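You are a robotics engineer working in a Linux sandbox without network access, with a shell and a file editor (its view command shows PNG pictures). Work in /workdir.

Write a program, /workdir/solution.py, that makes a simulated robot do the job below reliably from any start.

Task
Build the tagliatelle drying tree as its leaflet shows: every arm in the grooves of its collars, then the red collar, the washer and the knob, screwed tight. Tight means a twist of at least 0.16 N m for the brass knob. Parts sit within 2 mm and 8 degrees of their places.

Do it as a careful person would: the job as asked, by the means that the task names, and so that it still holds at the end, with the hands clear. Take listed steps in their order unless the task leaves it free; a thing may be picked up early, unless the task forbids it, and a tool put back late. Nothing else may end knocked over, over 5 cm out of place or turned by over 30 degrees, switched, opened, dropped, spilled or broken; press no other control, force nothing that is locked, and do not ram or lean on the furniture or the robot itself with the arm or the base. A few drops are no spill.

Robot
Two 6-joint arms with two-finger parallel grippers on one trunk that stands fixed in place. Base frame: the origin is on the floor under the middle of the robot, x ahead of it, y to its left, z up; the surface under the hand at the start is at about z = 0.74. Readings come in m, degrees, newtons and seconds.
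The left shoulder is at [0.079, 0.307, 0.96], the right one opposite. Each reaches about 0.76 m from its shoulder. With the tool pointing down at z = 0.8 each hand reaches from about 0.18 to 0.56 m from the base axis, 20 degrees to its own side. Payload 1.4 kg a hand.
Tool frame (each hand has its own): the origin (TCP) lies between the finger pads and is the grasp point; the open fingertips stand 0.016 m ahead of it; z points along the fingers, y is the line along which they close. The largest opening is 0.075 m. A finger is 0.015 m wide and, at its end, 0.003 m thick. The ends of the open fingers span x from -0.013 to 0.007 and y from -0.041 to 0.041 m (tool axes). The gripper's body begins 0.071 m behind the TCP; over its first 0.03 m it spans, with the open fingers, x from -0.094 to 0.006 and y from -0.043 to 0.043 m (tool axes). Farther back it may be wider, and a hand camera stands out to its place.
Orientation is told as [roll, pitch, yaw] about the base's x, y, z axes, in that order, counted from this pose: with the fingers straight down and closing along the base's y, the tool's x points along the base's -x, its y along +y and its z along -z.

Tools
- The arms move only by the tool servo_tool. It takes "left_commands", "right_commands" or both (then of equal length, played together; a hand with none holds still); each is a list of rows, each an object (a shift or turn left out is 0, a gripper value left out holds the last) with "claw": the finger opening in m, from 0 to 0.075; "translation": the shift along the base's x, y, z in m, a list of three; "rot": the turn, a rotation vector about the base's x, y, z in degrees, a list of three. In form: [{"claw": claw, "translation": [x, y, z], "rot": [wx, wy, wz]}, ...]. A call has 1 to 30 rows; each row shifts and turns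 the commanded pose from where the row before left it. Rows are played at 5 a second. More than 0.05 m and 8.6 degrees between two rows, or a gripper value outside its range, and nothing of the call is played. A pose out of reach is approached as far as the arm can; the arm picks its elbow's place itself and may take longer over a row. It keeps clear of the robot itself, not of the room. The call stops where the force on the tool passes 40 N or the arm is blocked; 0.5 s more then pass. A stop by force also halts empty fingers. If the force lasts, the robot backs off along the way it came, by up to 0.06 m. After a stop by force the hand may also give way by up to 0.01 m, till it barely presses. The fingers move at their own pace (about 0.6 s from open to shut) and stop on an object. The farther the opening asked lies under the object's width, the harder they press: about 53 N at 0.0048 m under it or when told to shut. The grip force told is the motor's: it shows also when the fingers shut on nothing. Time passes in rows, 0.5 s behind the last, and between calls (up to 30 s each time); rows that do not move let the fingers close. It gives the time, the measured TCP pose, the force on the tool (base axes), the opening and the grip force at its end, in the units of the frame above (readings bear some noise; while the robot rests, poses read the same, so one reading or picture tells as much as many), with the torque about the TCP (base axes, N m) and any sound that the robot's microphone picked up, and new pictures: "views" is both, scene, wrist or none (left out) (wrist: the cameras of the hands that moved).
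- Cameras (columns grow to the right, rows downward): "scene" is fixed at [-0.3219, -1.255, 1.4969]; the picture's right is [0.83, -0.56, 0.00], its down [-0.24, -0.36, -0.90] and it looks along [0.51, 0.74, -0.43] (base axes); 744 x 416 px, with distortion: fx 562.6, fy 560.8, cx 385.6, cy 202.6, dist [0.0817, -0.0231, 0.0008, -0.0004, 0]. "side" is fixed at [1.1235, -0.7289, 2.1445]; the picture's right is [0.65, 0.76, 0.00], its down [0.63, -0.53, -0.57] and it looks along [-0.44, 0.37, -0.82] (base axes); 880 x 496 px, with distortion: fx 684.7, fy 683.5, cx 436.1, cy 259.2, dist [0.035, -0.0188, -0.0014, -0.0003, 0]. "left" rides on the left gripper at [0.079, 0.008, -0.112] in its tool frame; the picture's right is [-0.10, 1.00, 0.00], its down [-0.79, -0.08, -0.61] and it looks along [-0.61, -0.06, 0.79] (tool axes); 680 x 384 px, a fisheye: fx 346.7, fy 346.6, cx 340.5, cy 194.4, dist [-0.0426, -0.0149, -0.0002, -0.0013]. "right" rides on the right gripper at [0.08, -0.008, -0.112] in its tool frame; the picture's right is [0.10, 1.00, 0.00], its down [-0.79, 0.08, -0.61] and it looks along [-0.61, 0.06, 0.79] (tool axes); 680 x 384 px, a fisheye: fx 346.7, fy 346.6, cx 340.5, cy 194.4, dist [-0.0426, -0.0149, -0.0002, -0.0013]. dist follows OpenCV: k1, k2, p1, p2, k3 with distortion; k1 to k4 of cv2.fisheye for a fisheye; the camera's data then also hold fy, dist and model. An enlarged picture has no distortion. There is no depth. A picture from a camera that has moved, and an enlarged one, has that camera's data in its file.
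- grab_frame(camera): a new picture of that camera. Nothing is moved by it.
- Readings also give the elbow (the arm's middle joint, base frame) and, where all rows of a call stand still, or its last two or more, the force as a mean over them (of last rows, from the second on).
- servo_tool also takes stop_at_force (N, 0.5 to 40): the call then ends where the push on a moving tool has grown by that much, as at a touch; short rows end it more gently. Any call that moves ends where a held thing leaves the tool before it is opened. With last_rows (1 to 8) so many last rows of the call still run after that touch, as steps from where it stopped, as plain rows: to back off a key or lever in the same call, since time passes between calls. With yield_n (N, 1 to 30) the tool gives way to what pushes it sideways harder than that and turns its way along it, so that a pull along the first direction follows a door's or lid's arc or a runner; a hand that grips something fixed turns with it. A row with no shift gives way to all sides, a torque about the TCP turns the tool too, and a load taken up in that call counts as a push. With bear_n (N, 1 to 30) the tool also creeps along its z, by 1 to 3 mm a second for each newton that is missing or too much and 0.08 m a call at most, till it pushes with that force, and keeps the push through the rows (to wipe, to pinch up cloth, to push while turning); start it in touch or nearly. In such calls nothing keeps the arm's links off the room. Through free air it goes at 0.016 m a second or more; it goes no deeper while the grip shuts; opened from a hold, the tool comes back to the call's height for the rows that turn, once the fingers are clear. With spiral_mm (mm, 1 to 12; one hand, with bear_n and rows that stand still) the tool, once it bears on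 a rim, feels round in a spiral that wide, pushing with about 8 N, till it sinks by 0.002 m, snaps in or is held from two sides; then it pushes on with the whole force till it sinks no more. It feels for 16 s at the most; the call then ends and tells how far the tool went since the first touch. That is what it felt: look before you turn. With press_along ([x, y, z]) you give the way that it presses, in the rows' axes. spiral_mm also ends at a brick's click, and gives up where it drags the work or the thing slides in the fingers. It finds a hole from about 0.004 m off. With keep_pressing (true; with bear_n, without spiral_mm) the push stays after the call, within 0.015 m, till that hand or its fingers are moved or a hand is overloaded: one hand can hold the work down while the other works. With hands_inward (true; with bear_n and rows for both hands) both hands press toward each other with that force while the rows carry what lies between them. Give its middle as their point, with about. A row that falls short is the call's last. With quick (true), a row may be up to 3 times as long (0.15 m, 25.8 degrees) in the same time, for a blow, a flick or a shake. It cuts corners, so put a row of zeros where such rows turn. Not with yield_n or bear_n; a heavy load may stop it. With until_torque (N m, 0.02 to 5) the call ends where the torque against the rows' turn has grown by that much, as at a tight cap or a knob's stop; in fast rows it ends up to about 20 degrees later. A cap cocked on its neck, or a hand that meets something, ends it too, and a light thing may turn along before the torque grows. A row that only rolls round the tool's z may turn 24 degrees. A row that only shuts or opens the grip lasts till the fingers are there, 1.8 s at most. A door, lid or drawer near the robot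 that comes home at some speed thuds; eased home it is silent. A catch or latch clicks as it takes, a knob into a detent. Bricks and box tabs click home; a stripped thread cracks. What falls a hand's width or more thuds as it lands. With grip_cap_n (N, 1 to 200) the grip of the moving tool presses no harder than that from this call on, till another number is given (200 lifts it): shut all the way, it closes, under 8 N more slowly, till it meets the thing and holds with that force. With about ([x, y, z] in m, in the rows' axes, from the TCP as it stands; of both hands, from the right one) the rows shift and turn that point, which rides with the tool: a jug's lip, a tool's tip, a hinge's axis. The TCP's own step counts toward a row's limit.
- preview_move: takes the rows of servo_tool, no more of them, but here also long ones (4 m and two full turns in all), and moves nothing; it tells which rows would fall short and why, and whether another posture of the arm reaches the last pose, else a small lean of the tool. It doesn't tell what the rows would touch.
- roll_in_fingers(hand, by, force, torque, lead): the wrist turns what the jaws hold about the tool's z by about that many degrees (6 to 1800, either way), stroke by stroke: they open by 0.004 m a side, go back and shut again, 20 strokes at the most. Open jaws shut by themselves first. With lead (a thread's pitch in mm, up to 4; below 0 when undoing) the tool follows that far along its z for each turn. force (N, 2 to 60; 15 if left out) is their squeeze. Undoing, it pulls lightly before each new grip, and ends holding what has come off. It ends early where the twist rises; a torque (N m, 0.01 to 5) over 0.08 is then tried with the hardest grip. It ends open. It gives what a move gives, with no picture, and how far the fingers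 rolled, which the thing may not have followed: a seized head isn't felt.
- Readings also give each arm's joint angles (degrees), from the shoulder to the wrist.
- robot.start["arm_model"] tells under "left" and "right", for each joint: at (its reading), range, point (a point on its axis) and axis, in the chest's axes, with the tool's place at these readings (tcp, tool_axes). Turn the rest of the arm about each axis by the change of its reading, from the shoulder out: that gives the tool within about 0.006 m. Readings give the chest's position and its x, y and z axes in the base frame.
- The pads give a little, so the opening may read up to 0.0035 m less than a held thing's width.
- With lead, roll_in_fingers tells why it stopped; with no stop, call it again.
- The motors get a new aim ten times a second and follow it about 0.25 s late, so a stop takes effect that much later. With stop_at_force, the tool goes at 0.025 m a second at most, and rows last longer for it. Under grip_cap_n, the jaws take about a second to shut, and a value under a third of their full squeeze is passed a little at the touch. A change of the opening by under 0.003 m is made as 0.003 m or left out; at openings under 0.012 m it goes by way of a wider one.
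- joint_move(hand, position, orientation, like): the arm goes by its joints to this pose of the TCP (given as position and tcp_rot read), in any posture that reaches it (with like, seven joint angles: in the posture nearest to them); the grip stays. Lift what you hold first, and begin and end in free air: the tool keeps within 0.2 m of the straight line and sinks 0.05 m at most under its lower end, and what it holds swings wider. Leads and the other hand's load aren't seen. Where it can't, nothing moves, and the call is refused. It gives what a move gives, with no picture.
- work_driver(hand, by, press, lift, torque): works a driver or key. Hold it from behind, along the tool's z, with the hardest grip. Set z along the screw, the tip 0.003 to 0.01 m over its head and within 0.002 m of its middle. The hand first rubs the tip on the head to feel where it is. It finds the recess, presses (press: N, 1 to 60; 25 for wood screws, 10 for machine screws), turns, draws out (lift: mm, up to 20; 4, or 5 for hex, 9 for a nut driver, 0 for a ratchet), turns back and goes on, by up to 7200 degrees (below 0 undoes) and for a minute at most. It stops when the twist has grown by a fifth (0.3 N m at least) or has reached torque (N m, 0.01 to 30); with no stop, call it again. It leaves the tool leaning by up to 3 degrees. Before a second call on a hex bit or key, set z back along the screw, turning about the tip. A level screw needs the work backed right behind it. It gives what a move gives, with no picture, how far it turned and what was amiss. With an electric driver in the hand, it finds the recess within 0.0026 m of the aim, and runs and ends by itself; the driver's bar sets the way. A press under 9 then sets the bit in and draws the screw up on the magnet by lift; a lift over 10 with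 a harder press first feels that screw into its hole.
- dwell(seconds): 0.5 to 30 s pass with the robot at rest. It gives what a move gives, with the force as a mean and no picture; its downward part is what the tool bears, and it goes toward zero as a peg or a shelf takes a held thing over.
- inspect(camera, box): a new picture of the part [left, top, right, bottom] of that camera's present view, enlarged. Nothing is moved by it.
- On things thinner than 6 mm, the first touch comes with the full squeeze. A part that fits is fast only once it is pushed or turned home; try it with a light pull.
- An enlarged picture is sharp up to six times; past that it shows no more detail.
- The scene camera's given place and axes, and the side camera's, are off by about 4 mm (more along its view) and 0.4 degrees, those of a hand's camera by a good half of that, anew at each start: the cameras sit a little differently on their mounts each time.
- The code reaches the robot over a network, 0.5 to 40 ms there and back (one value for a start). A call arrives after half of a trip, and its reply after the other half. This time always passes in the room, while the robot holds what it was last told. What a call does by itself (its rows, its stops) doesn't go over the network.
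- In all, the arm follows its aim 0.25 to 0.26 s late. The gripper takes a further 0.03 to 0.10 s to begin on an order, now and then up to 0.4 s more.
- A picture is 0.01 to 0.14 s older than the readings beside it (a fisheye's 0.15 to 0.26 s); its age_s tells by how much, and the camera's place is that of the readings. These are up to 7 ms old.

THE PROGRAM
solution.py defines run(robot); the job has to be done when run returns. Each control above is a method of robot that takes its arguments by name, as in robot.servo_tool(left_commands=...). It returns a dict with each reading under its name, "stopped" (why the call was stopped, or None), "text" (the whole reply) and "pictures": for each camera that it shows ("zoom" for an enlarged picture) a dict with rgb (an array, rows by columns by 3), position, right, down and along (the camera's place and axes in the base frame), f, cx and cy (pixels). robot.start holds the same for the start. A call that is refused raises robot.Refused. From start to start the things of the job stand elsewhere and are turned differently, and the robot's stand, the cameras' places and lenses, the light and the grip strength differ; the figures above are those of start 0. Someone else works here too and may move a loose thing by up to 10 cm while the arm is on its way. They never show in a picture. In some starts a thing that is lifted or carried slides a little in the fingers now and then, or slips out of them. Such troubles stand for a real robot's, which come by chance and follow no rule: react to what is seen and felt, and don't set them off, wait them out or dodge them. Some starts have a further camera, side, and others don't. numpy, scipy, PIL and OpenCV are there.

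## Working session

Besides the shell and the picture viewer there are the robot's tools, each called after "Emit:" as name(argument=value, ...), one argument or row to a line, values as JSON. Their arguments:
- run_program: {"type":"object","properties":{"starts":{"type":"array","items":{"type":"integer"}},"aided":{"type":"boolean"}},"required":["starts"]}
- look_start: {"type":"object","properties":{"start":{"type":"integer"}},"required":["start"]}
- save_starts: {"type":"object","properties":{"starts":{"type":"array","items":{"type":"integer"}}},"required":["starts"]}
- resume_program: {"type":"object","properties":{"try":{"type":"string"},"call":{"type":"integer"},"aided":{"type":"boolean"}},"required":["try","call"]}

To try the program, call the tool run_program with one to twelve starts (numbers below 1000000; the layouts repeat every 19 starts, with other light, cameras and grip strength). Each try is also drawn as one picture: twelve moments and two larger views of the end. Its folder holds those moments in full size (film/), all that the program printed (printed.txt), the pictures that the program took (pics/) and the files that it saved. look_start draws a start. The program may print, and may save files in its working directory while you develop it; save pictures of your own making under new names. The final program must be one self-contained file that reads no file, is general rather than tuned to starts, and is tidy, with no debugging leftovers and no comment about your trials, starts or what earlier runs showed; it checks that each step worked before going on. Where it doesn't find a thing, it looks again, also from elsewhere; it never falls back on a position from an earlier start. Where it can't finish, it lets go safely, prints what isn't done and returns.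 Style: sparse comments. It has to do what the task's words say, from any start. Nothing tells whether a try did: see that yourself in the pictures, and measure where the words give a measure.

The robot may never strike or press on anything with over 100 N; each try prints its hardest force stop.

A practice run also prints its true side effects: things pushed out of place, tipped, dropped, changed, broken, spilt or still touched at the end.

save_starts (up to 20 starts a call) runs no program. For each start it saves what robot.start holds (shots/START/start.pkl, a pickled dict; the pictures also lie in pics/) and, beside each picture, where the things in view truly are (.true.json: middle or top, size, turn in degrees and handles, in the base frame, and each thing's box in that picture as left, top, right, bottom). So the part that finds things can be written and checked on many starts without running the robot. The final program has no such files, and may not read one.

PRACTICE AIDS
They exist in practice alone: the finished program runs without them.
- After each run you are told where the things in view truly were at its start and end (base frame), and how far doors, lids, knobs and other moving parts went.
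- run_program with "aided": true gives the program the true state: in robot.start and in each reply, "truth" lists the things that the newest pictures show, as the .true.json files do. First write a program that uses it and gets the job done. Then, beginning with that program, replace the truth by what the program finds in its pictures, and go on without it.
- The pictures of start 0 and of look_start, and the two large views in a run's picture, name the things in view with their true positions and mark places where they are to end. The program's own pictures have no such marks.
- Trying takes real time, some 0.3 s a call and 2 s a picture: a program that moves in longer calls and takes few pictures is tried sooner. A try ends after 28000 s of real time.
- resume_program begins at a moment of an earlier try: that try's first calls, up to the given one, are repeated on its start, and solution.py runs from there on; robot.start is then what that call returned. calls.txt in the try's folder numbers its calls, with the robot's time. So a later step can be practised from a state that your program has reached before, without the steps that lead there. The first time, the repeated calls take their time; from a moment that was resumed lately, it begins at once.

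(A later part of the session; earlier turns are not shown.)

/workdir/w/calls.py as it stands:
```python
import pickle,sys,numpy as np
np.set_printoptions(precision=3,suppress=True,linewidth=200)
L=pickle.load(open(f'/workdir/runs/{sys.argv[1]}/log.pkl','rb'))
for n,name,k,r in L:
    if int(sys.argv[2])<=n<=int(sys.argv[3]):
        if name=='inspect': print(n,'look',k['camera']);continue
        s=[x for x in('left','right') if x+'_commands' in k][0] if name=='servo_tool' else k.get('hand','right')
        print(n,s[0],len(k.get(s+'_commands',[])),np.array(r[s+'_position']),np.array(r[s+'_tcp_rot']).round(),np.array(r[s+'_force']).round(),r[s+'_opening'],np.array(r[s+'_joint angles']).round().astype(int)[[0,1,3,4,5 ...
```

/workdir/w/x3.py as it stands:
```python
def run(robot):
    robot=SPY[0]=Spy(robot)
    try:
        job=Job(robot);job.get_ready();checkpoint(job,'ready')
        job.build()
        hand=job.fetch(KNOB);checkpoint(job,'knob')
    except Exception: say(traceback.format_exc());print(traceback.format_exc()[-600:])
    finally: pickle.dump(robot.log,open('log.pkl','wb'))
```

```bash
cd /workdir; grep -v -E "checkpoint|glide|load 0|rod 0|fingers|drag" runs/018_start38/log.txt | cut -c1-150 | sed -n '/^1[5-9][0-9] /,/Traceback/p' | head -20; python3 w/calls.py 018_start38 203 209; echo; grep -v -E "checkpoint|glide|load 0|rod 0|fingers|drag" runs/018_start51/log.txt | cut -c1-150 | grep -E "SETBACK|top|stop|\[  |gripped" | cut -c1-140 | sed 's/\[[^]]*\] |/|/'
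```

```text
150 325s gripped 0.0 [-133.19    8.36   82.14    2.68   18.98  -12.12]
151 326s SETBACK the collar was not gripped
156 330s survey t0.33 c0.47 c0.41 c0.37 a0.82 a0.83 a0.78 a0.78 a0.57 w0.73 w0.41 k0.38 k0.34 k0.33
159 336s survey t0.31 c0.45 c0.43 c0.35 c0.35 a0.79 a0.79 a0.76 a0.64 a0.61 a0.55 a0.58 k0.41 k0.42 k0.34
161 341s survey t0.31 c0.44 c0.43 c0.37 c0.36 a0.77 a0.76 a0.75 a0.74 a0.74 a0.74 a0.73 a0.76 a0.76 a0.75 a0.76 a0.76 a0.76 w0.39 k0.40 k0.35 k0.34
163 346s survey t0.31 c0.50 c0.42 c0.36 a0.77 a0.77 a0.77 a0.75 a0.75 a0.74 a0.76 a0.76 a0.76 a0.76 a0.76 a0.64 a0.70 w0.43 k0.36 k0.40 k0.34
165 351s survey t0.30 c0.45 c0.42 c0.35 c0.36 a0.77 a0.77 a0.76 a0.71 a0.76 a0.76 a0.76 a0.76 a0.76 a0.71 a0.76 a0.74 a0.78 k0.34
165 351s grasp [  1.02 -60.    42.     0.     0.    54.     5.8 ]
167 357s close 0.72 [  0.35  -0.1    0.73   0.29   0.2  131.5 ]
167 357s grasp [ 0.61 70.   42.    0.    0.   64.    5.31]
170 360s close 0.62 [ 0.62 -0.45 -0.28 -0.16  0.13  0.16]
175 369s gripped 0.0 [-167.6    85.35   51.64   -1.57   15.08  -20.49]
176 370s SETBACK the collar was not gripped
181 374s survey t0.37 c0.44 c0.38 c0.35 c0.32 c0.36 a0.76 a0.76 a0.76 a0.75 w0.73 k0.37 k0.32 k0.34
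183 379s survey t0.36 c0.50 c0.37 c0.37 c0.31 c0.34 a0.73 a0.72 a0.76 a0.77 a0.58 a0.48 w0.73 k0.33 k0.31
185 384s survey t0.37 c0.49 c0.38 c0.36 c0.31 c0.34 a0.76 a0.77 a0.76 a0.77 a0.77 a0.76 a0.76 a0.76 a0.76 a0.77 w0.74 k0.34 k0.34
185 384s grasp [  1.01 -90.    42.     0.     0.    64.    23.24]
188 391s close 0.71 [ 1.99  0.85 -0.71  0.15 -0.35 -7.4 ]
195 401s gripped 0.0 [-217.9   118.29   73.03   27.63    8.13  128.25]
196 402s SETBACK the collar was not gripped
203 look right
204 r 30 [ 0.185 -0.297  0.848] [ 16. -20.  25.] [-2.  2. -2.] 0.0638 [-18 -25 155  46  65 -45] 
205 r 15 [ 0.25  -0.277  0.814] [ 11. -28.  22.] [ 1. -2.  4.] 0.0638 [ -8 -15 160  15  66 -28] 
206 look right
207 l 1 [0.35  0.353 1.006] [  6. -29.  -8.] [ 2. -1. -1.] 0.0749 [-10 -13 112  51  88 -15] 
208 r 1 [ 0.251 -0.277  0.814] [ 11. -29.  22.] [ 0. -3.  2.] 0.0638 [ -8 -15 160  15  66 -28] 
209 r 27 [ 0.214 -0.274  0.832] [ 24. -32.  73.] [ 3. -0. -0.] 0.0749 [ -9   7 139  57  58 -96] stopped in row 10 (right hand): the arm was blocked (arm nea

64 128s gripped 0.023 [ 1.69 -1.76  0.65 -0.12 -0.25 -0.19]
88 180s top 0.84 trunk 0.88 above -0.64 yaw -86.8 off -0.8 | TRUE drying above 0 off ideal 0 tilt 0
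96 202s gripped 0.0405 [ 0.7   1.04  1.09  0.16 -0.1  -0.05]
119 240s top 0.79 trunk 0.91 above 0.11 yaw -85.9 off 0.1 | TRUE grooved above 0 off ideal 1 tilt 0
128 262s gripped 0.0232 [-2.39 -0.99  0.04 -0.08  0.23 -0.36]
145 299s top 0.82 trunk 0.85 above -0.27 yaw -55.8 off 0.1 | TRUE drying above 0 off ideal 0 tilt 0
154 328s gripped 0.0463 [-2.47 -1.   -1.51  0.28  0.35 -0.  ]
155 329s SETBACK the collar was not gripped
167 356s gripped 0.0411 [ 1.3  -1.08  2.67 -0.08  0.04 -0.09]
196 402s top 0.80 trunk 0.78 above -0.29 yaw -56.4 off -0.5 | TRUE grooved above 0 off ideal 0 tilt 0
203 423s gripped 0.0231 [ 0.55 -0.62  0.55 -0.09 -0.31 -0.26]
218 456s top 0.82 trunk 0.77 above -0.39 yaw -26.2 off -0.3 | TRUE drying above 0 off ideal 0 tilt 0
227 486s gripped 0.0455 [-0.33  0.27 -0.56  0.09  0.06 -0.07]
244 517s top 0.80 trunk 0.75 above -0.45 yaw -26.0 off -0.1 | TRUE grooved above 0 off ideal 0 tilt 0
253 538s gripped 0.0232 [-0.76 -1.04 -0.92  0.08  0.08 -0.15]
270 574s top 0.81 trunk 0.73 above -0.65 yaw 4.3 off 0.2 | TRUE drying above -1 off ideal 1 tilt 0
277 597s gripped 0.0413 [-2.02 -0.47 -3.63  0.21  0.42 -0.16]
296 632s top 0.83 trunk 0.69 above 0.27 yaw 4.0 off -0.1 | TRUE grooved above -1 off ideal 1 tilt 0
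304 653s gripped 0.023 [ 1.54 -1.05  1.85  0.01 -0.15 -0.01]
321 683s top 0.71 trunk 0.73 above 4.03 yaw 15.3 off -18.8 | TRUE drying above -10 off ideal -14 tilt 
326 703s regripped [ 0.59 -1.5  -0.53] 0.0229 [-0.58 -0.69 -0.71  0.09  0.22  0.05]
334 720s top 0.83 trunk 0.67 above -0.64 yaw 34.4 off 0.3 | TRUE drying above -1 off ideal 1 tilt 0
336 726s grasp [  2.04 -40.    42.     0.     0.    64.    17.89]
341 738s gripped 0.0411 [ 0.16 -0.81  0.75  0.1  -0.18 -0.03]
360 772s top 0.82 trunk 0.67 above -0.05 yaw 33.8 off -0.2 | TRUE grooved above -1 off ideal 0 tilt 0
367 792s gripped 0.023 [-0.73 -0.42  1.1   0.25 -0.51 -0.1 ]
391 839s top 0.87 trunk 0.74 above 2.55 yaw -85.7 off 30.2 | TRUE drying above 2 off ideal 31 tilt 0
395 854s regripped [ 0.28 -2.38 -1.02] 0.023 [ 0.58  0.94  0.07 -0.3  -0.29  0.21]
403 867s top 0.87 trunk 0.72 above 2.50 yaw 86.5 off 22.4 | TRUE drying above 2 off ideal 23 tilt 0
409 887s regripped [ 1.16  1.18 -0.68] 0.0233 [ 0.18 -2.75 -4.88 -0.14  0.73 -0.3 ]
417 906s top 0.81 trunk 0.65 above -0.61 yaw 64.3 off 0.2 | TRUE drying above -1 off ideal 1 tilt 0
427 934s gripped 0.0407 [ 3.81 -1.76  2.46  0.23 -1.04  0.17]
445 966s top 0.85 trunk 0.67 above 2.85 yaw 64.9 off 0.8 | TRUE red above 2 off ideal -46 tilt 0
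450 981s regripped [ 1.87  1.44 -1.27] 0.0401 [ 0.53 -1.54  4.59 -0.45 -0.57 -0.54]
458 991s top 0.81 trunk 0.74 above 3.23 yaw 62.9 off -1.2 | TRUE red above 2 off ideal -45 tilt 0
462 998s regripped [-0.69 -0.89 -1.43] 0.0403 [ 1.4   0.01  4.26 -0.38 -0.46  0.12]
470 1008s top 0.81 trunk 0.73 above 3.04 yaw 63.6 off -0.5 | TRUE red above 2 off ideal -44 tilt 0
474 1014s regripped [ 0.85  0.03 -1.55] 0.0404 [-0.81 -0.22  3.55 -0.35 -0.31 -0.17]
482 1024s top 0.82 trunk 0.73 above 3.18 yaw 64.0 off -0.0 | TRUE red above 2 off ideal -44 tilt 0
486 1031s regripped [ 0.22  0.18 -1.3 ] 0.0408 [-0.77 -0.4  -2.28  0.05  0.15 -0.26]
494 1041s top 0.83 trunk 0.73 above 3.15 yaw 63.4 off -0.6 | TRUE red above 2 off ideal -42 tilt 0
498 1048s regripped [ 0.52 -0.14 -1.81] 0.0404 [ 1.53  0.59  4.93 -0.35 -0.49  0.1 ]
506 1058s top 0.79 trunk 0.73 above 3.15 yaw 64.6 off 0.6 | TRUE red above 2 off ideal -42 tilt 0
510 1065s regripped [-0.21 -0.45 -1.62] 0.0404 [ 0.89 -0.4   3.64 -0.37 -0.64  0.04]
518 1075s top 0.82 trunk 0.75 above 3.04 yaw 62.0 off -2.1 | TRUE red above 2 off ideal -42 tilt 0
522 1082s regripped [ 0.28  0.68 -1.36] 0.0404 [-0.34 -0.04  0.07 -0.22 -0.07 -0.41]
530 1092s top 0.84 trunk 0.73 above 3.13 yaw 64.8 off 0.7 | TRUE red above 2 off ideal -41 tilt 0
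534 1098s regripped [-0.12 -0.48 -1.62] 0.0406 [ 0.43  1.41 -2.46 -0.25 -0.13  0.32]
542 1109s top 0.81 trunk 0.73 above 3.01 yaw 64.8 off 0.7 | TRUE red above 2 off ideal -40 tilt 0
```

```bash
cd /workdir && wc -l src/*.py w/dev.py w/x3.py && cat src/00_head.py src/10_shape.py
```

```text
  125 src/00_head.py
  152 src/10_shape.py
  164 src/20_view.py
  281 src/30_arm.py
  115 src/40_find.py
   84 src/45_spot.py
   61 src/50_tree.py
  209 src/60_job.py
  166 src/62_pick.py
  199 src/64_stack.py
   33 src/68_end.py
   52 w/dev.py
    8 w/x3.py
 1649 total
"""Builds the tagliatelle drying tree.

Each arm is calibrated against the tree's foot with its own camera. Parts are
located by fitting their shapes to picture edges, on the table, in the fingers
and on the rod. Lengths are in metres, angles in radians.
"""
from functools import lru_cache
from itertools import product

import cv2
import numpy as np
from scipy.spatial.transform import Rotation

MM = 1e-3
DEG = np.pi / 180
UP = np.array([0.0, 0.0, 1.0])
TABLE = 0.74

FOOT_RADIUS = 85 * MM
FIRST_SEAT = 118 * MM
ROD_TIP = 273 * MM
COLLAR_RADIUS = 21 * MM
GROOVE_WIDTH = 25 * MM
GROOVE_DEPTH = 3 * MM
TWIST = 30 * DEG
# Finger sections in mm: z, x on the camera's side, x on the far side, inner and outer face.
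FINGER = [(-55, 6.3, -72.7, 5.0, 25.4), (-11.2, 5.8, -28.3, 0.6, 7.6), (15, 6.0, -6.4, 0.0, 2.75)]


class Setback(Exception):
    """A step did not work."""


# ---------------------------------------------------------------- poses

def turn(vector):
    return Rotation.from_rotvec(vector).as_matrix()


def turn_of(matrix):
    return Rotation.from_matrix(matrix).as_rotvec()


def pose(place=(0, 0, 0), axes=None):
    T = np.eye(4)
    T[:3, 3] = place
    if axes is not None:
        T[:3, :3] = axes
    return T


def upright(place, yaw=0.0):
    return pose(place, turn(UP * yaw))


def inverse(T):
    return pose(-T[:3, 3] @ T[:3, :3], T[:3, :3].T)


def apply(T, points):
    return np.asarray(points) @ T[:3, :3].T + T[:3, 3]


def nudged(T, step):
    """T shifted by step[:3] and turned by step[3:] about its own origin."""
    return pose(T[:3, 3] + step[:3], turn(step[3:]) @ T[:3, :3])


def shifted(T, shift):
    return pose(T[:3, 3] + shift, T[:3, :3])


def gap(A, B):
    """The step that takes B to A."""
    return np.r_[A[:3, 3] - B[:3, 3], turn_of(A[:3, :3] @ B[:3, :3].T)]


def lever(arm):
    """How a pose step at one point shows at a point that lies `arm` from it."""
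    L = np.eye(6)
    L[:3, 3:] = np.cross(arm, np.eye(3))
    return L


def tool_axes(heading, lean):
    """Fingers leaning from straight down toward the heading, closing level."""
    return turn(UP * heading) @ turn([0, -lean, 0]) @ np.diag([-1.0, 1.0, -1.0])


def flat(angle):
    return np.array([np.cos(angle), np.sin(angle), 0.0])


def bearing(vector):
    return np.arctan2(vector[1], vector[0])


def wrap(angle, period=np.pi):
    return (angle + period / 2) % period - period / 2


def yaw_of(T):
    return bearing(T[:3, 0])


def tilt_of(T):
    return np.arccos(np.clip(T[2, 2], -1, 1))


def heading_of(tool):
    return bearing(tool[:3, 1]) - np.pi / 2


def backed_off(tool, back=15 * MM, up=35 * MM):
    return shifted(tool, UP * up - flat(heading_of(tool)) * back)


def length(v):
    return np.linalg.norm(v, axis=-1)


def unit(v):
    return v / (length(v)[..., None] + 1e-12)


# ---------------------------------------------------------------- shapes

def circle(radius, start=0.0, end=2 * np.pi, count=48):
    a = np.linspace(start, end, count, endpoint=end - start < 6)
    return radius * np.c_[np.cos(a), np.sin(a)]


class Shape:
    """Convex pieces, and the edges of theirs that can show in a picture."""

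    def __init__(self):
        self.pieces = []
        self.edges = np.zeros((0, 4, 3))
        self.sharp = np.zeros(0, bool)

    def loft(self, rings):
        a = np.asarray(rings, float)
        b = np.roll(a, -1, 1)
        side = unit(np.cross(b[:-1] - a[1:], b[1:] - a[:-1]))
        for k, faces in enumerate(side):
            normals = np.vstack([faces, UP, -UP])
            self.pieces.append((normals, (normals @ a[k:k + 2].reshape(-1, 3).T).max(1)))
        faces = np.concatenate([[0 * a[0] - UP], side, [0 * a[0] + UP]])
        self.add_edges(a, b, faces[:-1], faces[1:])
        self.add_edges(a[:-1], a[1:], np.roll(side, 1, 1), side)
        return self

    def add_edges(self, a, b, n1, n2, sharp=None):
        new = np.stack(np.broadcast_arrays(a, b, n1, n2), -2).reshape(-1, 4, 3)
        crease = (new[:, 2] * new[:, 3]).sum(1) < 0.45
        self.edges = np.vstack([self.edges, new])
        self.sharp = np.r_[self.sharp, crease | bool(sharp)]

    def prism(self, outline, low, high):
        return self.loft([np.c_[outline, np.full(len(outline), z)] for z in (low, high)])

    def turned(self, profile, count=48):
        return self.loft([np.c_[circle(r * MM, count=count), np.full(count, z * MM)] for r, z in profile])

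    def hole(self, radius, z, facing=1):
        ring = np.c_[circle(radius, count=24), np.full(24, z)]
        self.add_edges(ring, np.roll(ring, -1, 0), UP * facing, UP * facing, sharp=True)
        return self

    def shoulders(self, low, high, yaw):
        half = np.arccos(GROOVE_WIDTH / 2 / COLLAR_RADIUS)
        for a in (yaw + np.pi / 2, yaw - np.pi / 2):
            self.prism(circle(COLLAR_RADIUS, a - half, a + half, 15), low, high)
        return self

    def hides(self, points, eye, grow):
        hidden = np.zeros(len(points), bool)
        for normals, offsets in self.pieces:
            along = (eye - points) @ normals.T
            t = (offsets + grow - points @ normals.T) / np.where(along == 0, 1e-12, along)
            enter = np.where(along < 0, t, 0).max(1)
            leave = np.where(along >= 0, t, 1).min(1)
            hidden |= np.maximum(enter, 0) < np.minimum(leave, 1)
        return hidden

    def distance(self, points):
        return min((points @ normals.T - offsets).max(1).min() for normals, offsets in self.pieces)

    def cloud(self, spacing=4 * MM):
        points = np.vstack([np.linspace(a, b, int(length(b - a) / spacing) + 2) for a, b, _, _ in self.edges])
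        return points[np.unique(np.rint(points / spacing), axis=0, return_index=True)[1]]

    def join(self, other, T):
        for normals, offsets in other.pieces:
            normals = normals @ T[:3, :3].T
            self.pieces.append((normals, offsets + normals @ T[:3, 3]))
        edges = other.edges @ T[:3, :3].T
        edges[:, :2] += T[:3, 3]
        self.edges, self.sharp = np.vstack([self.edges, edges]), np.r_[self.sharp, other.sharp]
        return self

    def outline(self, eye, count, in_view):
        """Visible edge points: places, directions, and outward normals (zero on creases)."""
        a, b, n1, n2 = self.edges.transpose(1, 0, 2)
        front1, front2 = ((eye - a) * n1).sum(1) > 0, ((eye - a) * n2).sum(1) > 0
        rim = front1 != front2
        seen = length(np.cross(unit(a - eye), unit(b - eye))) * (rim | front1 & self.sharp)
        total = np.cumsum(seen)
        at = (np.arange(8 * count) + 0.5) / (8 * count) * total[-1]
        k = np.searchsorted(total, at)
        points = b[k] + (a[k] - b[k]) * ((total[k] - at) / (seen[k] + 1e-12))[:, None]
        keep = np.flatnonzero(in_view(points))
        keep = keep[::len(keep) // count + 1]
        keep = keep[~self.hides(points[keep], eye, -0.1 * MM)]
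        return points[keep], unit(b - a)[k][keep], ((n1 + n2) * rim[:, None])[k][keep]


def collar_shape(height, grooved):
    top = height - GROOVE_DEPTH * grooved
    shape = Shape().prism(circle(COLLAR_RADIUS), GROOVE_DEPTH, top).shoulders(0, GROOVE_DEPTH, 0)
    shape.hole(5.7 * MM, top)
    return shape.shoulders(top, height, TWIST) if grooved else shape


def slab(long, wide, corner, height):
    arcs = [circle(corner, k * np.pi / 2, (k + 1) * np.pi / 2, 5) + np.multiply(side, [long / 2 - corner, wide / 2 - corner])
            for k, side in enumerate([(1, 1), (-1, 1), (-1, -1), (1, -1)])]
    return Shape().prism(np.vstack(arcs) * MM, 0, height * MM)


def foot_shape(grooved):
    shape = Shape().turned([(84, 2), (85, 3), (85, 22.4), (84, 25), (81.5, 26)], 72)
    shape.turned([(30, 26), (30, 32), (19.5, 37.5), (14, 70), (16, 97.7), (21, 106), (21, FIRST_SEAT / MM)], 32)
    shape.turned([(4, FIRST_SEAT / MM), (4, 272), (3, 273)], 24)
    return shape.shoulders(FIRST_SEAT, FIRST_SEAT + GROOVE_DEPTH, 0) if grooved else shape


@lru_cache(50)
def gripper_shape(opening):
    shape = Shape()
    for side in (1, -1):
        shape.loft([(np.array([[near, inner, z], [near, outer, z], [far, outer, z], [far, inner, z]]) * MM
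                     + [0, opening / 2, 0])[::side] * [1, side, 1] for z, near, far, inner, outer in FINGER])
    shape.pieces.append((np.vstack([np.eye(3), -np.eye(3)]), np.array([9, 66, -54, 94, 66, 200]) * MM))
    return shape


class Kind:
    """A kind of part. Its origin is the middle of its underside; grip is where the TCP holds it.

    Each tint gives ranges of log brightness, red over green and green over blue against the table's.
    """

    def __init__(self, name, shape, size, rise, grip, squeeze, *tints):
        self.name, self.shape, self.squeeze, self.tints = name, shape, squeeze, tints
        self.long, self.width, self.height = np.multiply(size, MM)
        self.rise, self.grip = rise * MM, np.array([-grip[0], 0, grip[1]]) * MM
        self.cloud = shape.cloud()


WHITE = [(0.1, 2), (0.08, 0.24), (-0.24, -0.05)]
ARM = Kind("arm", slab(260, 24, 6.2, 8).hole(4.6 * MM, 8 * MM), (260, 24, 8), 5, (60, 11.5), 40,
           [(0.05, 1.2), (0.28, 0.44), (0.1, 0.32)])
COLLAR = Kind("collar", collar_shape(22 * MM, True), (42, 42, 22), 19, (3, 21), 25,
              [(-1.2, 0.4), (0.46, 0.72), (0.1, 0.36)])
RED = Kind("red collar", collar_shape(15 * MM, False), (42, 42, 15), 15, (3, 20), 25,
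           [(-1.5, 0.5), (0.78, 1.5), (-0.2, 0.12)])
WASHER = Kind("washer", Shape().turned([(12, 0), (12, 2)]).hole(4.3 * MM, 2 * MM), (24, 24, 2), 2, (6, 9.8), 12,
              [(-0.6, 2), *WHITE[1:]])
KNOB = Kind("knob", Shape().turned([(10, 0), (10, 7)]).turned(
    [(14.3, 7), (16.2, 7.8), (17, 9.7), (17, 20.5), (16.5, 21.8), (15.2, 22.3)]), (34, 34, 22.3), 22.3, (3, 23), 25,
    [(-1, 2), (0.12, 0.5), (0.3, 1.3)], [(0.5, 2), (0.1, 0.3), (0.02, 0.3)])
TRAY = Kind("tray", slab(240, 220, 10, 17), (240, 220, 17), 0, (0, 0), 0, WHITE)
TRAY.cloud = np.vstack([TRAY.cloud, slab(233, 213, 7, 17).cloud()])
STEPS = [ARM, COLLAR] * 5 + [ARM, RED, WASHER, KNOB]
FOOT, PLAIN_FOOT = foot_shape(True), foot_shape(False)
FOOT_CLOUD = FOOT.cloud(7 * MM)
```

```bash
cd /workdir && cat src/20_view.py src/30_arm.py
```

```text
# ---------------------------------------------------------------- seeing

CONTRAST = np.array([[1 / 3, 2, 0], [1 / 3, -2, 1.5], [1 / 3, 0, -1.5]])


class View:
    """An enlarged hand-camera picture with the camera's pose."""

    def __init__(self, rgb, focal, centre, camera):
        self.rgb, self.focal, self.centre, self.camera = rgb, focal, np.asarray(centre), camera
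        self.size = np.array(rgb.shape[1::-1])
        smooth = cv2.GaussianBlur(rgb.astype(np.float32), (0, 0), 0.7) + 12
        self.tones = np.dstack([smooth, cv2.GaussianBlur(smooth, (0, 0), 4)])
        self.blockers = []

    @property
    def eye(self):
        return self.camera[:3, 3]

    def move_to(self, tool, mount):
        self.camera, self.blockers = tool @ mount, [(self.blockers[0][0], tool)]

    def pixels(self, points):
        p = (points - self.eye) @ self.camera[:3, :3]
        return p[..., :2] / np.maximum(p[..., 2:], 1e-3) * self.focal + self.centre

    def inside(self, pixels, margin=3):
        return ((pixels > margin) & (pixels < self.size - margin)).all(-1)

    def sample(self, image, pixels):
        at = pixels.astype(np.float32)
        return cv2.remap(image, at[..., 0], at[..., 1], cv2.INTER_LINEAR, borderMode=cv2.BORDER_REPLICATE)

    def colours(self):
        """Log brightness about the picture's median, log red over green, log green over blue."""
        r, g, b = np.log(self.tones[..., :3] - 8).transpose(2, 0, 1)
        return g - np.median(g), r - g, g - b

    def clear(self, points, others=(), grow=0.7 * MM):
        free = self.inside(self.pixels(points))
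        for shape, T in [*self.blockers, *others]:
            back = inverse(T)
            free[free] = ~shape.hides(apply(back, points[free]), apply(back, self.eye), grow)
        return free

    def contour(self, shape, T, others=(), count=400):
        """Edge pixels of a shape at T, their normals, and their normal motion per pose step."""
        in_view = lambda points: self.inside(self.pixels(apply(T, points)))
        points, tangents, outward = shape.outline(apply(inverse(T), self.eye), count, in_view)
        points = apply(T, points)
        keep = self.clear(points, others)
        points, tangents, outward = points[keep], tangents[keep] @ T[:3, :3].T, outward[keep] @ T[:3, :3].T
        at = self.pixels(points)
        normal = unit(self.pixels(points + 1e-5 * tangents) - at)[:, ::-1] * [-1, 1]
        slope = np.stack([((self.pixels(points + 1e-6 * e) - at) * normal).sum(1) for e in np.eye(3)], 1) / 1e-6
        sign = np.where((slope * outward).sum(1) < 0, -1, 1)[:, None]
        slope = slope * sign
        return at, normal * sign, np.c_[slope, np.cross(points - T[:3, 3], slope)]

    def edge_strength(self, at, normal, reach):
        steps = np.arange(-reach - 1, reach + 2)[None, :, None] * normal[:, None]
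        side = normal[:, None, ::-1] * [-1, 1]
        strip = np.mean([self.sample(self.tones, at[:, None] + steps + k * side) for k in (-3, -1.5, 0, 1.5, 3)], 0)
        change = (strip[:, 2:, :3] - strip[:, :-2, :3]) / strip[:, 1:-1, 3:]
        return length(change @ CONTRAST) * self.inside(at[:, None] + steps[:, 1:-1], 1)


class Fit:
    """A pose with its information matrix; support is the share of the contour found in the picture."""

    def __init__(self, T, info=None, support=0.0, count=0):
        self.T, self.info, self.support, self.count = T, info, support, count


def spread(shift, tilt, yaw, height=None):
    """Pose covariance from deviations in mm and degrees."""
    return np.diag(np.square([shift * MM, shift * MM, (shift if height is None else height) * MM,
                              tilt * DEG, tilt * DEG, yaw * DEG]))


def edge_peaks(strength, keep=4):
    left, mid, right = strength[:, :-2], strength[:, 1:-1], strength[:, 2:]
    peak = np.where((mid > left) & (mid >= right), mid, 0)
    fine = np.clip(0.5 * (right - left) / np.maximum(2 * mid - left - right, 1e-6), -0.5, 0.5)
    k = np.argsort(-peak, 1)[:, :keep]
    peak = np.take_along_axis(peak, k, 1)
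    weight = peak ** 2 / (peak ** 2 + 0.07 ** 2) * np.sqrt(peak / (peak[:, :1] + 1e-6))
    return k + np.take_along_axis(fine, k, 1) - (mid.shape[1] - 1) / 2, weight


def search(view, shape, T, cov, others):
    """The pose within the spread cov whose contour lies best on edges."""
    at, normal, J = view.contour(shape, T, others, 250)
    if len(at) < 15:
        return T
    root = np.linalg.cholesky(cov)
    J = J @ root
    wide = np.percentile(length(J), 80)
    reach = int(np.clip(3 * wide, 6, 110))
    strength = view.edge_strength(at, normal, reach)
    strength = (strength ** 2 / (strength ** 2 + 0.15 ** 2)).astype(np.float32)
    rng = np.random.default_rng(0)
    tries = rng.normal(size=(4000, 6)) * 1.2
    stiff = J.T @ J / len(J)
    for blur in np.geomspace(np.clip(wide / 6, 1.5, 8), 1.2, 5):
        field = cv2.dilate(strength, np.ones((1, 2 * int(blur) + 1), np.uint8))
        field = cv2.GaussianBlur(field, (int(blur) * 4 + 1, 1), blur * 0.7)
        k = np.clip(np.rint(tries @ J.T).astype(int) + reach, 0, 2 * reach)
        score = field[np.arange(len(J)), k].mean(1) - 0.004 * (tries ** 2).sum(1)
        best = tries[np.argsort(-score)[:40]]
        jitter = np.linalg.cholesky(np.linalg.inv(stiff / (0.6 * blur) ** 2 + 6 * np.eye(6)))
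        tries = np.vstack([best, np.repeat(best, 30, 0) + rng.normal(size=(1200, 6)) @ jitter.T])
    return nudged(T, root @ best[0])


def fit(view, shape, guess, cov, others=(), start=None):
    """Locates a shape near a guessed pose."""
    T = search(view, shape, guess, cov, others) if start is None else start
    prior = np.linalg.inv(cov)
    for reach, widths in ((10, (4, 3, 2)), (6, (2, 1.5, 1.2)), (5, (1.2, 1, 1))):
        at, normal, J = view.contour(shape, T, others)
        if len(at) < 20:
            return Fit(guess, np.zeros((6, 6)))
        offsets, weights = edge_peaks(view.edge_strength(at, normal, reach))
        step, away = np.zeros(6), gap(T, guess)
        for width in np.repeat(widths, 2):
            miss = offsets - (J @ step)[:, None]
            like = weights * np.exp(-0.5 * (miss / width) ** 2)
            share = like / (like.sum(1, keepdims=True) + 0.25) * 0.3 / width ** 2
            info = (J * share.sum(1)[:, None]).T @ J
            step += np.linalg.solve(info + prior, J.T @ (share * miss).sum(1) - prior @ (away + step))
        T = nudged(T, step)
    return Fit(T, info, (weights * np.exp(-0.5 * (miss / 1.5) ** 2)).max(1).mean(), len(at))


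def fit_widely(view, shape, guess, cov, others=(), good=0.7, tries=10):
    """Like fit, from several beginnings until one is good."""
    best = fit(view, shape, guess, cov, others)
    draws = np.random.default_rng(1).multivariate_normal(np.zeros(6), cov, tries)
    for step in draws:
        if best.support > good:
            break
        T = fit(view, shape, nudged(guess, step), cov / 2, others).T
        other = fit(view, shape, guess, cov, others, search(view, shape, T, cov / 9, others))
        best = max(best, other, key=lambda f: f.support)
    return best


def fit_any_yaw(view, shape, guess, cov, others=(), step=2.5 * DEG):
    """Like fit, for a part whose turn about its axis is unknown."""
    T = fit(view, shape, guess, cov, others).T
    turns = [T @ upright([0, 0, 0], a) for a in np.arange(0, np.pi, step)]
    scores = []
    for S in turns:
        at, normal, _ = view.contour(shape, S, others, 500)
        strength = view.edge_strength(at, normal, 3).max(1) if len(at) else np.zeros(1)
        scores.append((strength ** 2 / (strength ** 2 + 0.1 ** 2)).mean())
    scores = np.array(scores)
    peaks = np.flatnonzero((scores >= np.roll(scores, 1)) & (scores >= np.roll(scores, -1)))
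    fits = [fit(view, shape, pose(guess[:3, 3], guess[:3, :3] @ T[:3, :3].T @ turns[k][:3, :3]), cov, others, turns[k])
            for k in peaks[np.argsort(-scores[peaks])[:3]]]
    return max(fits, key=lambda f: f.support)


# ---------------------------------------------------------------- arms

JOINTS = [0, 1, 3, 4, 5, 6]
STILL = {"translation": [0, 0, 0]}
DEAD_BAND = np.array([0.3, 0.9, 0.75, 0.75, 0.6, 0.5]) * DEG
BACKLASH = np.array([0.11, 0.04, 0.02, 0.02, 0.11, 0.08]) * DEG
# What the readings miss: base shift, base tilt, joint offsets, sag per N m, gripper shift and turn.
ERROR_MEAN = np.r_[np.zeros(5), np.zeros(6), np.array([0, 0.03, 0, 0.35, 0.6, 0]) * DEG, np.zeros(6)]
ERROR_SPREAD = np.r_[[15 * MM] * 3, [1 * DEG] * 2, np.array([0.5, 0.7, 0.5, 3, 3, 3]) * DEG,
                     np.array([0.01, 0.03, 0.06, 0.12, 0.25, 0.01]) * DEG, [0.8 * MM] * 3, [0.2 * DEG] * 3]


class Chain:
    """An arm's kinematics, as read by the motors and as calibrated."""

    def __init__(self, model, chest):
        self.home = np.radians(model["at"])[JOINTS]
        self.low, self.high = np.radians(model["range"])[JOINTS].T + np.array([[2.5], [-2.5]]) * DEG
        self.points = np.array(model["point"])[JOINTS] + chest
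        self.axes = unit(np.array(model["axis"])[JOINTS])
        self.tool = pose(np.add(model["tcp"], chest), turn(turn_of(np.transpose(model["tool_axes"]))))
        self.error = ERROR_MEAN.copy()

    def links(self, q):
        R, t, axes, points = np.eye(3), np.zeros(3), [], []
        for axis, point, step in zip(self.axes, self.points, turn(self.axes * (q - self.home)[:, None])):
            axes.append(R @ axis)
            points.append(R @ point + t)
            R = R @ step
            t = points[-1] - R @ point
        return pose(t, R) @ self.tool, np.array(axes), np.array(points)

    def nominal(self, q):
        return self.links(q)[0]

    def jacobian(self, q):
        T, axes, points = self.links(q)
        return np.vstack([np.cross(axes, T[:3, 3] - points).T, axes.T])

    def weight_torques(self, q):
        T, axes, p = self.links(q)
        masses = np.array([0, 1.2, 1.0, 0.45, 0.4, 0.6])
        centres = np.vstack([(p[:4] + p[1:5]) / 2, p[5], apply(T, [-0.044, 0, -0.08])])
        moment = np.cumsum((masses[:, None] * centres)[::-1], 0)[::-1] - np.cumsum(masses[::-1])[::-1, None] * p
        return (axes * np.cross(moment, -9.81 * UP)).sum(1)

    def true(self, q, error=None):
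        e = self.error if error is None else error
        T = shifted(self.nominal(q + e[5:11] + e[11:17] * self.weight_torques(q)), -self.points[0])
        return pose(self.points[0] + e[:3], turn([e[3], e[4], 0])) @ T @ pose(e[17:20], turn(e[20:23]))

    def solve(self, T, q=None):
        """Joint angles that truly give T, or None."""
        if q is None:
            q = np.array([bearing(T[:3, 3] - self.points[0]), 0.6, 1.6, 0.3, 1.57, 0])
        scale = np.array([1, 1, 1, 0.2, 0.2, 0.2])
        for _ in range(25):
            miss = gap(T, self.true(q)) * scale
            if length(miss) < 0.02 * MM:
                return q
            J = self.jacobian(q) * scale[:, None]
            step = np.linalg.solve(J.T @ J + 2e-5 * np.eye(6), J.T @ miss)
            q = np.clip(q + step * min(1, 0.4 / np.abs(step).max()), self.low, self.high)
        return None


class Hand:
    """One arm with its gripper and camera. Its commands make up for the joints' friction."""

    def __init__(self, robot, side):
        self.robot, self.side = robot, side
        self.chain = Chain(robot.start["arm_model"][side], np.array(robot.start["chest position"]))
        self.shoulder = self.chain.points[0]
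        self.read(robot.start)
        self.lens = robot.start["pictures"][side]
        axes = np.transpose([self.lens[name] for name in ("right", "down", "along")])
        self.mount = inverse(self.reading) @ pose(self.lens["position"], turn(turn_of(axes)))
        self.aim, self.goal = self.reading, self.q
        self.way = np.zeros(6)
        self.bias, self.band = np.zeros(6), DEAD_BAND.copy()
        self.adrift = False
        self.load = None

    def read(self, reply):
        value = lambda name: np.array(reply[f"{self.side}_{name}"], float)
        axes = Rotation.from_euler("xyz", value("tcp_rot"), degrees=True).as_matrix() @ tool_axes(0, 0)
        self.reading = pose(value("position"), axes)
        self.opening, self.force = float(value("opening")), value("force")
        q = np.radians(value("joint angles"))[JOINTS]
        weight = np.array([8, 8, 8, 0.8, 0.8, 0.8])
        J = self.chain.jacobian(q) * weight[:, None]
        self.q = q + np.linalg.solve(J.T @ J + np.eye(6), J.T @ (weight * gap(self.reading, self.chain.nominal(q))))

    @property
    def joints(self):
        return self.q - BACKLASH * self.way

    @property
    def tool(self):
        return self.chain.true(self.joints)

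    def radial(self, place):
        return bearing(place - self.shoulder)

    def reaches(self, T):
        return self.chain.solve(shifted(T, flat(self.radial(T[:3, 3])) * 8 * MM)) is not None

    def play(self, rows, **options):
        for k in range(0, len(rows), 30):
            reply = self.robot.servo_tool(**{self.side + "_commands": rows[k:k + 30]}, **options)
            self.read(reply)
            if reply["stopped"]:
                self.aim, self.goal, self.bias = self.reading, self.q, np.zeros(6)
                self.adrift = True
                if "until_torque" in options:
                    break
                raise Setback(f"the {self.side} hand was stopped: {reply['stopped']}")
        return reply

    def rows_to(self, aim):
        step, self.aim = gap(aim, self.aim), aim
        count = int(max(length(step[:3]) / 0.048, length(step[3:]) / (8.3 * DEG))) + 1
        return [{"translation": (step[:3] / count).tolist(), "rot": np.degrees(step[3:] / count).tolist()}
                for _ in range(count)]

    def follow(self, path, rest=0, claw=None, free=True, **options):
        """Plays joint targets, one a row. A joint with next to no way to go is left inside its dead band."""
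        path = np.array(path)
        anchor, rows = self.joints, []
        driven = np.abs(path - anchor).max(0) > 0.1 * DEG
        for q in path:
            away = driven & (np.abs(q - anchor) > 0.1 * DEG)
            self.way, anchor = np.where(away, np.sign(q - anchor), self.way), np.where(away, q, anchor)
            self.goal = np.where(driven, q + BACKLASH * self.way, self.q)
            rows += self.rows_to(self.chain.nominal(self.goal + self.bias + self.band * self.way * driven))
        if claw is not None:
            rows[0]["claw"] = float(claw)
        reply = self.play(rows + [STILL] * rest, **options)
        if free and rest:
            short = np.clip(self.goal - self.q, -DEAD_BAND, DEAD_BAND) * driven
            self.bias += 0.15 * short
            self.band = np.clip(self.band + 0.15 * short * self.way, 0.5 * DEAD_BAND, 2 * DEAD_BAND)
        return reply

    def path(self, poses):
        path, q = [], self.joints
        for T in poses:
            q = self.chain.solve(T, q)
            if q is None:
                raise Setback(f"the {self.side} hand cannot reach {T[:3, 3].round(3)}")
            path.append(q)
        return path

    def move(self, *targets, speed=0.18, **options):
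        """Goes in straight lines through the targets, easing out of the first row and into the last."""
        poses, T = [], self.tool
        for target in targets:
            step = gap(target, T)
            count = int(max(length(step[:3]), 0.3 * length(step[3:])) / (0.2 * speed)) + 1
            poses += [nudged(T, step * k / count) for k in range(1, count + 1)]
            T = target
        path = self.path(poses)
        if length(step[:3]) / count > 0.008:
            path.insert(-1, 0.75 * path[-1] + 0.25 * (path[-2] if len(path) > 1 else self.joints))
        return self.follow(path, **options)

    def clearance(self, T, obstacles, opening, q=None, load=None):
        """The distance of gripper, camera, forearm and load from obstacle points and the table."""
        local = apply(inverse(T), obstacles)
        near = local[length(local) < 0.25]
        stalk = apply(T, np.linspace(self.mount[:3, 3], [0, 0, -0.125], 5))
        balls = [(stalk[0], 16 * MM)] + [(p, 9 * MM) for p in stalk[1:]]
        if q is not None:
            joints = self.chain.links(q)[2]
            balls += [(p, 45 * MM) for p in [*joints[4:], *np.linspace(joints[3], joints[2], 6)[:4]]]
        room = [min(length(obstacles - p).min(), p[2] - TABLE) - radius for p, radius in balls]
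        if len(near):
            room.append(gripper_shape(round(opening, 3)).distance(near))
            if load:
                room.append(load[0].shape.distance(apply(inverse(load[1]), near)))
        if load:
            room.append(apply(T @ load[1], load[0].cloud)[:, 2].min() - TABLE)
        return min(room)

    def standpoint(self, place, heading, lean, obstacles):
        """The pose nearest to a place, back along the heading, that is in reach and has room."""
        poses = (pose(place - flat(heading) * back, tool_axes(heading, lean)) for back in np.arange(0, 0.2, 0.01))
        return next((T for T in poses if self.reaches(T) and self.clearance(T, obstacles, 0.075) > 15 * MM), None)

    def route(self, target, obstacles, opening):
        """Joint targets from here to a pose, by way of backed-off poses where something is in between."""
        ends = [self.joints, self.path([target])[0]]
        room = lambda q: self.clearance(self.chain.true(q), obstacles, opening, q, self.load)
        need = min(25 * MM, 0.8 * min(map(room, ends)) - 0.5 * MM)
        backed = [[], []]
        for nodes, q in zip(backed, ends):
            T = self.chain.true(q)
            for back, up, out in [(0, 0, 0), (0, 0.04, 0), (0.04, 0.05, 0), (0, 0.12, 0), (0.08, 0.12, 0.04),
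                                  (0.14, 0.03, 0), (0.12, 0.05, 0.12), (0.15, 0.2, 0.1), (0.24, 0.05, 0.08)]:
                shift = UP * up - flat(self.radial(T[:3, 3])) * back + [0, np.sign(self.shoulder[1]) * out, 0]
                nodes.append(self.chain.solve(shifted(T, shift), q))
        ways = [[ends[0], a, b, ends[1]] for a, b in product(*backed) if a is not None and b is not None]
        span = lambda a, b: length((b - a) * [0.5, 0.5, 0.35, 0.25, 0.25, 0.15])
        rooms = {}

        def leg(a, b):
            key = a.tobytes() + b.tobytes()
            if key not in rooms:
                rooms[key] = min(room(q) - need - min(0.3 * span(q, ends[0]), 0.3 * span(q, ends[1]), 25 * MM - need)
                                 for q in np.linspace(a, b, int(span(a, b) / 0.015) + 2))
            return rooms[key]

        ways.sort(key=lambda way: sum(map(span, way, way[1:])))
        best = next((way for way in ways if all(leg(a, b) >= 0 for a, b in zip(way, way[1:]))), None)
        best = best or max(ways, key=lambda way: min(map(leg, way, way[1:])))
        return [q for a, b in zip(best, best[1:]) if span(a, b) > 0.1 * MM
                for q in np.linspace(a, b, int(span(a, b) / 0.04) + 3)[1:]]

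    def travel(self, target, obstacles, claw=None):
        path = self.route(target, obstacles, max(self.opening, claw or 0)) or [self.joints]
        path.insert(-1, 0.75 * path[-1] + 0.25 * path[-2 if len(path) > 1 else 0])
        return self.follow(path, rest=2, claw=claw)

    def settle(self, target, shift=0.6 * MM, angle=0.6 * DEG, tries=5):
        goal = self.path([target])
        for _ in range(tries):
            miss = gap(target, self.tool)
            if length(miss[:3] * [1, 1, 0.5]) < shift and length(miss[3:]) < angle:
                return True
            self.follow(goal, rest=2)
        return False

    def offset(self, point, place):
        """The joint steps of shoulder and wrist that would bring a point of the tool to a place."""
        now, T = apply(self.tool, point), self.tool
        J = (lever(now - T[:3, 3]) @ self.chain.jacobian(self.joints))[:3]
        step = np.zeros(6)
        step[[1, 3, 4]] = np.linalg.solve(J[:, [1, 3, 4]], place - now)
        return step

    def nudge(self, step, moving):
        """Small joint steps. Joints stick, so each is shaken into place with a fading swing."""
        goal, rows = self.q + step * moving, []
        for swing in (2.8, -2.4, 2.1, -1.85, 1.6, -1.4, 1.2, -1.0, 0):
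            rows += self.rows_to(self.chain.nominal(goal + self.bias + swing * DEAD_BAND * moving)) + [STILL]
        self.way = self.way * ~moving
        self.play(rows)
        self.bias += 0.4 * np.clip(goal - self.q, -2 * DEG, 2 * DEG) * moving

    def regain_aim(self):
        """After a stop the commanded pose is only roughly known; a shaken arm comes to rest on it."""
        if self.adrift:
            self.nudge(np.zeros(6), np.ones(6, bool))
            self.aim, self.bias, self.adrift = self.reading, np.zeros(6), False

    def lower_shoulder(self, angle):
        self.follow([self.joints + [0, angle * k / 6, 0, 0, 0, 0] for k in range(1, 7)], rest=2, free=False)

    def relax(self):
        self.follow([self.joints], rest=1, free=False)

    def fingers(self, opening, force=None):
        cap = {} if force is None else {"grip_cap_n": force}
        return self.play([{"claw": float(opening)}], **cap)

    def look(self, points=None):
        """An enlarged picture around the points, or a wide one of what lies ahead of the fingers."""
        camera, box = self.tool @ self.mount, [140, 0, 540, 60]
        if points is not None:
            p = apply(inverse(camera), points)
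            angle = np.arctan2(length(p[:, :2]), p[:, 2])
            radius = self.lens["f"] * angle * np.polyval([*self.lens["dist"][::-1], 1], angle ** 2)
            at = unit(p[:, :2]) * radius[:, None] + [self.lens["cx"], self.lens["cy"]]
            low = np.clip(at.min(0), [60, 0], [540, 300])
            box = np.r_[low, np.clip(at.max(0), low + 60, [620, 384])].astype(int).tolist()
        picture = self.robot.inspect(camera=self.side, box=box)["pictures"]["zoom"]
        view = View(picture["rgb"], picture["f"], [picture["cx"], picture["cy"]], camera)
        view.joints = self.joints
        view.opening = self.opening  # dev
        view.blockers = [(gripper_shape(self.opening), self.tool)]
        return view
```

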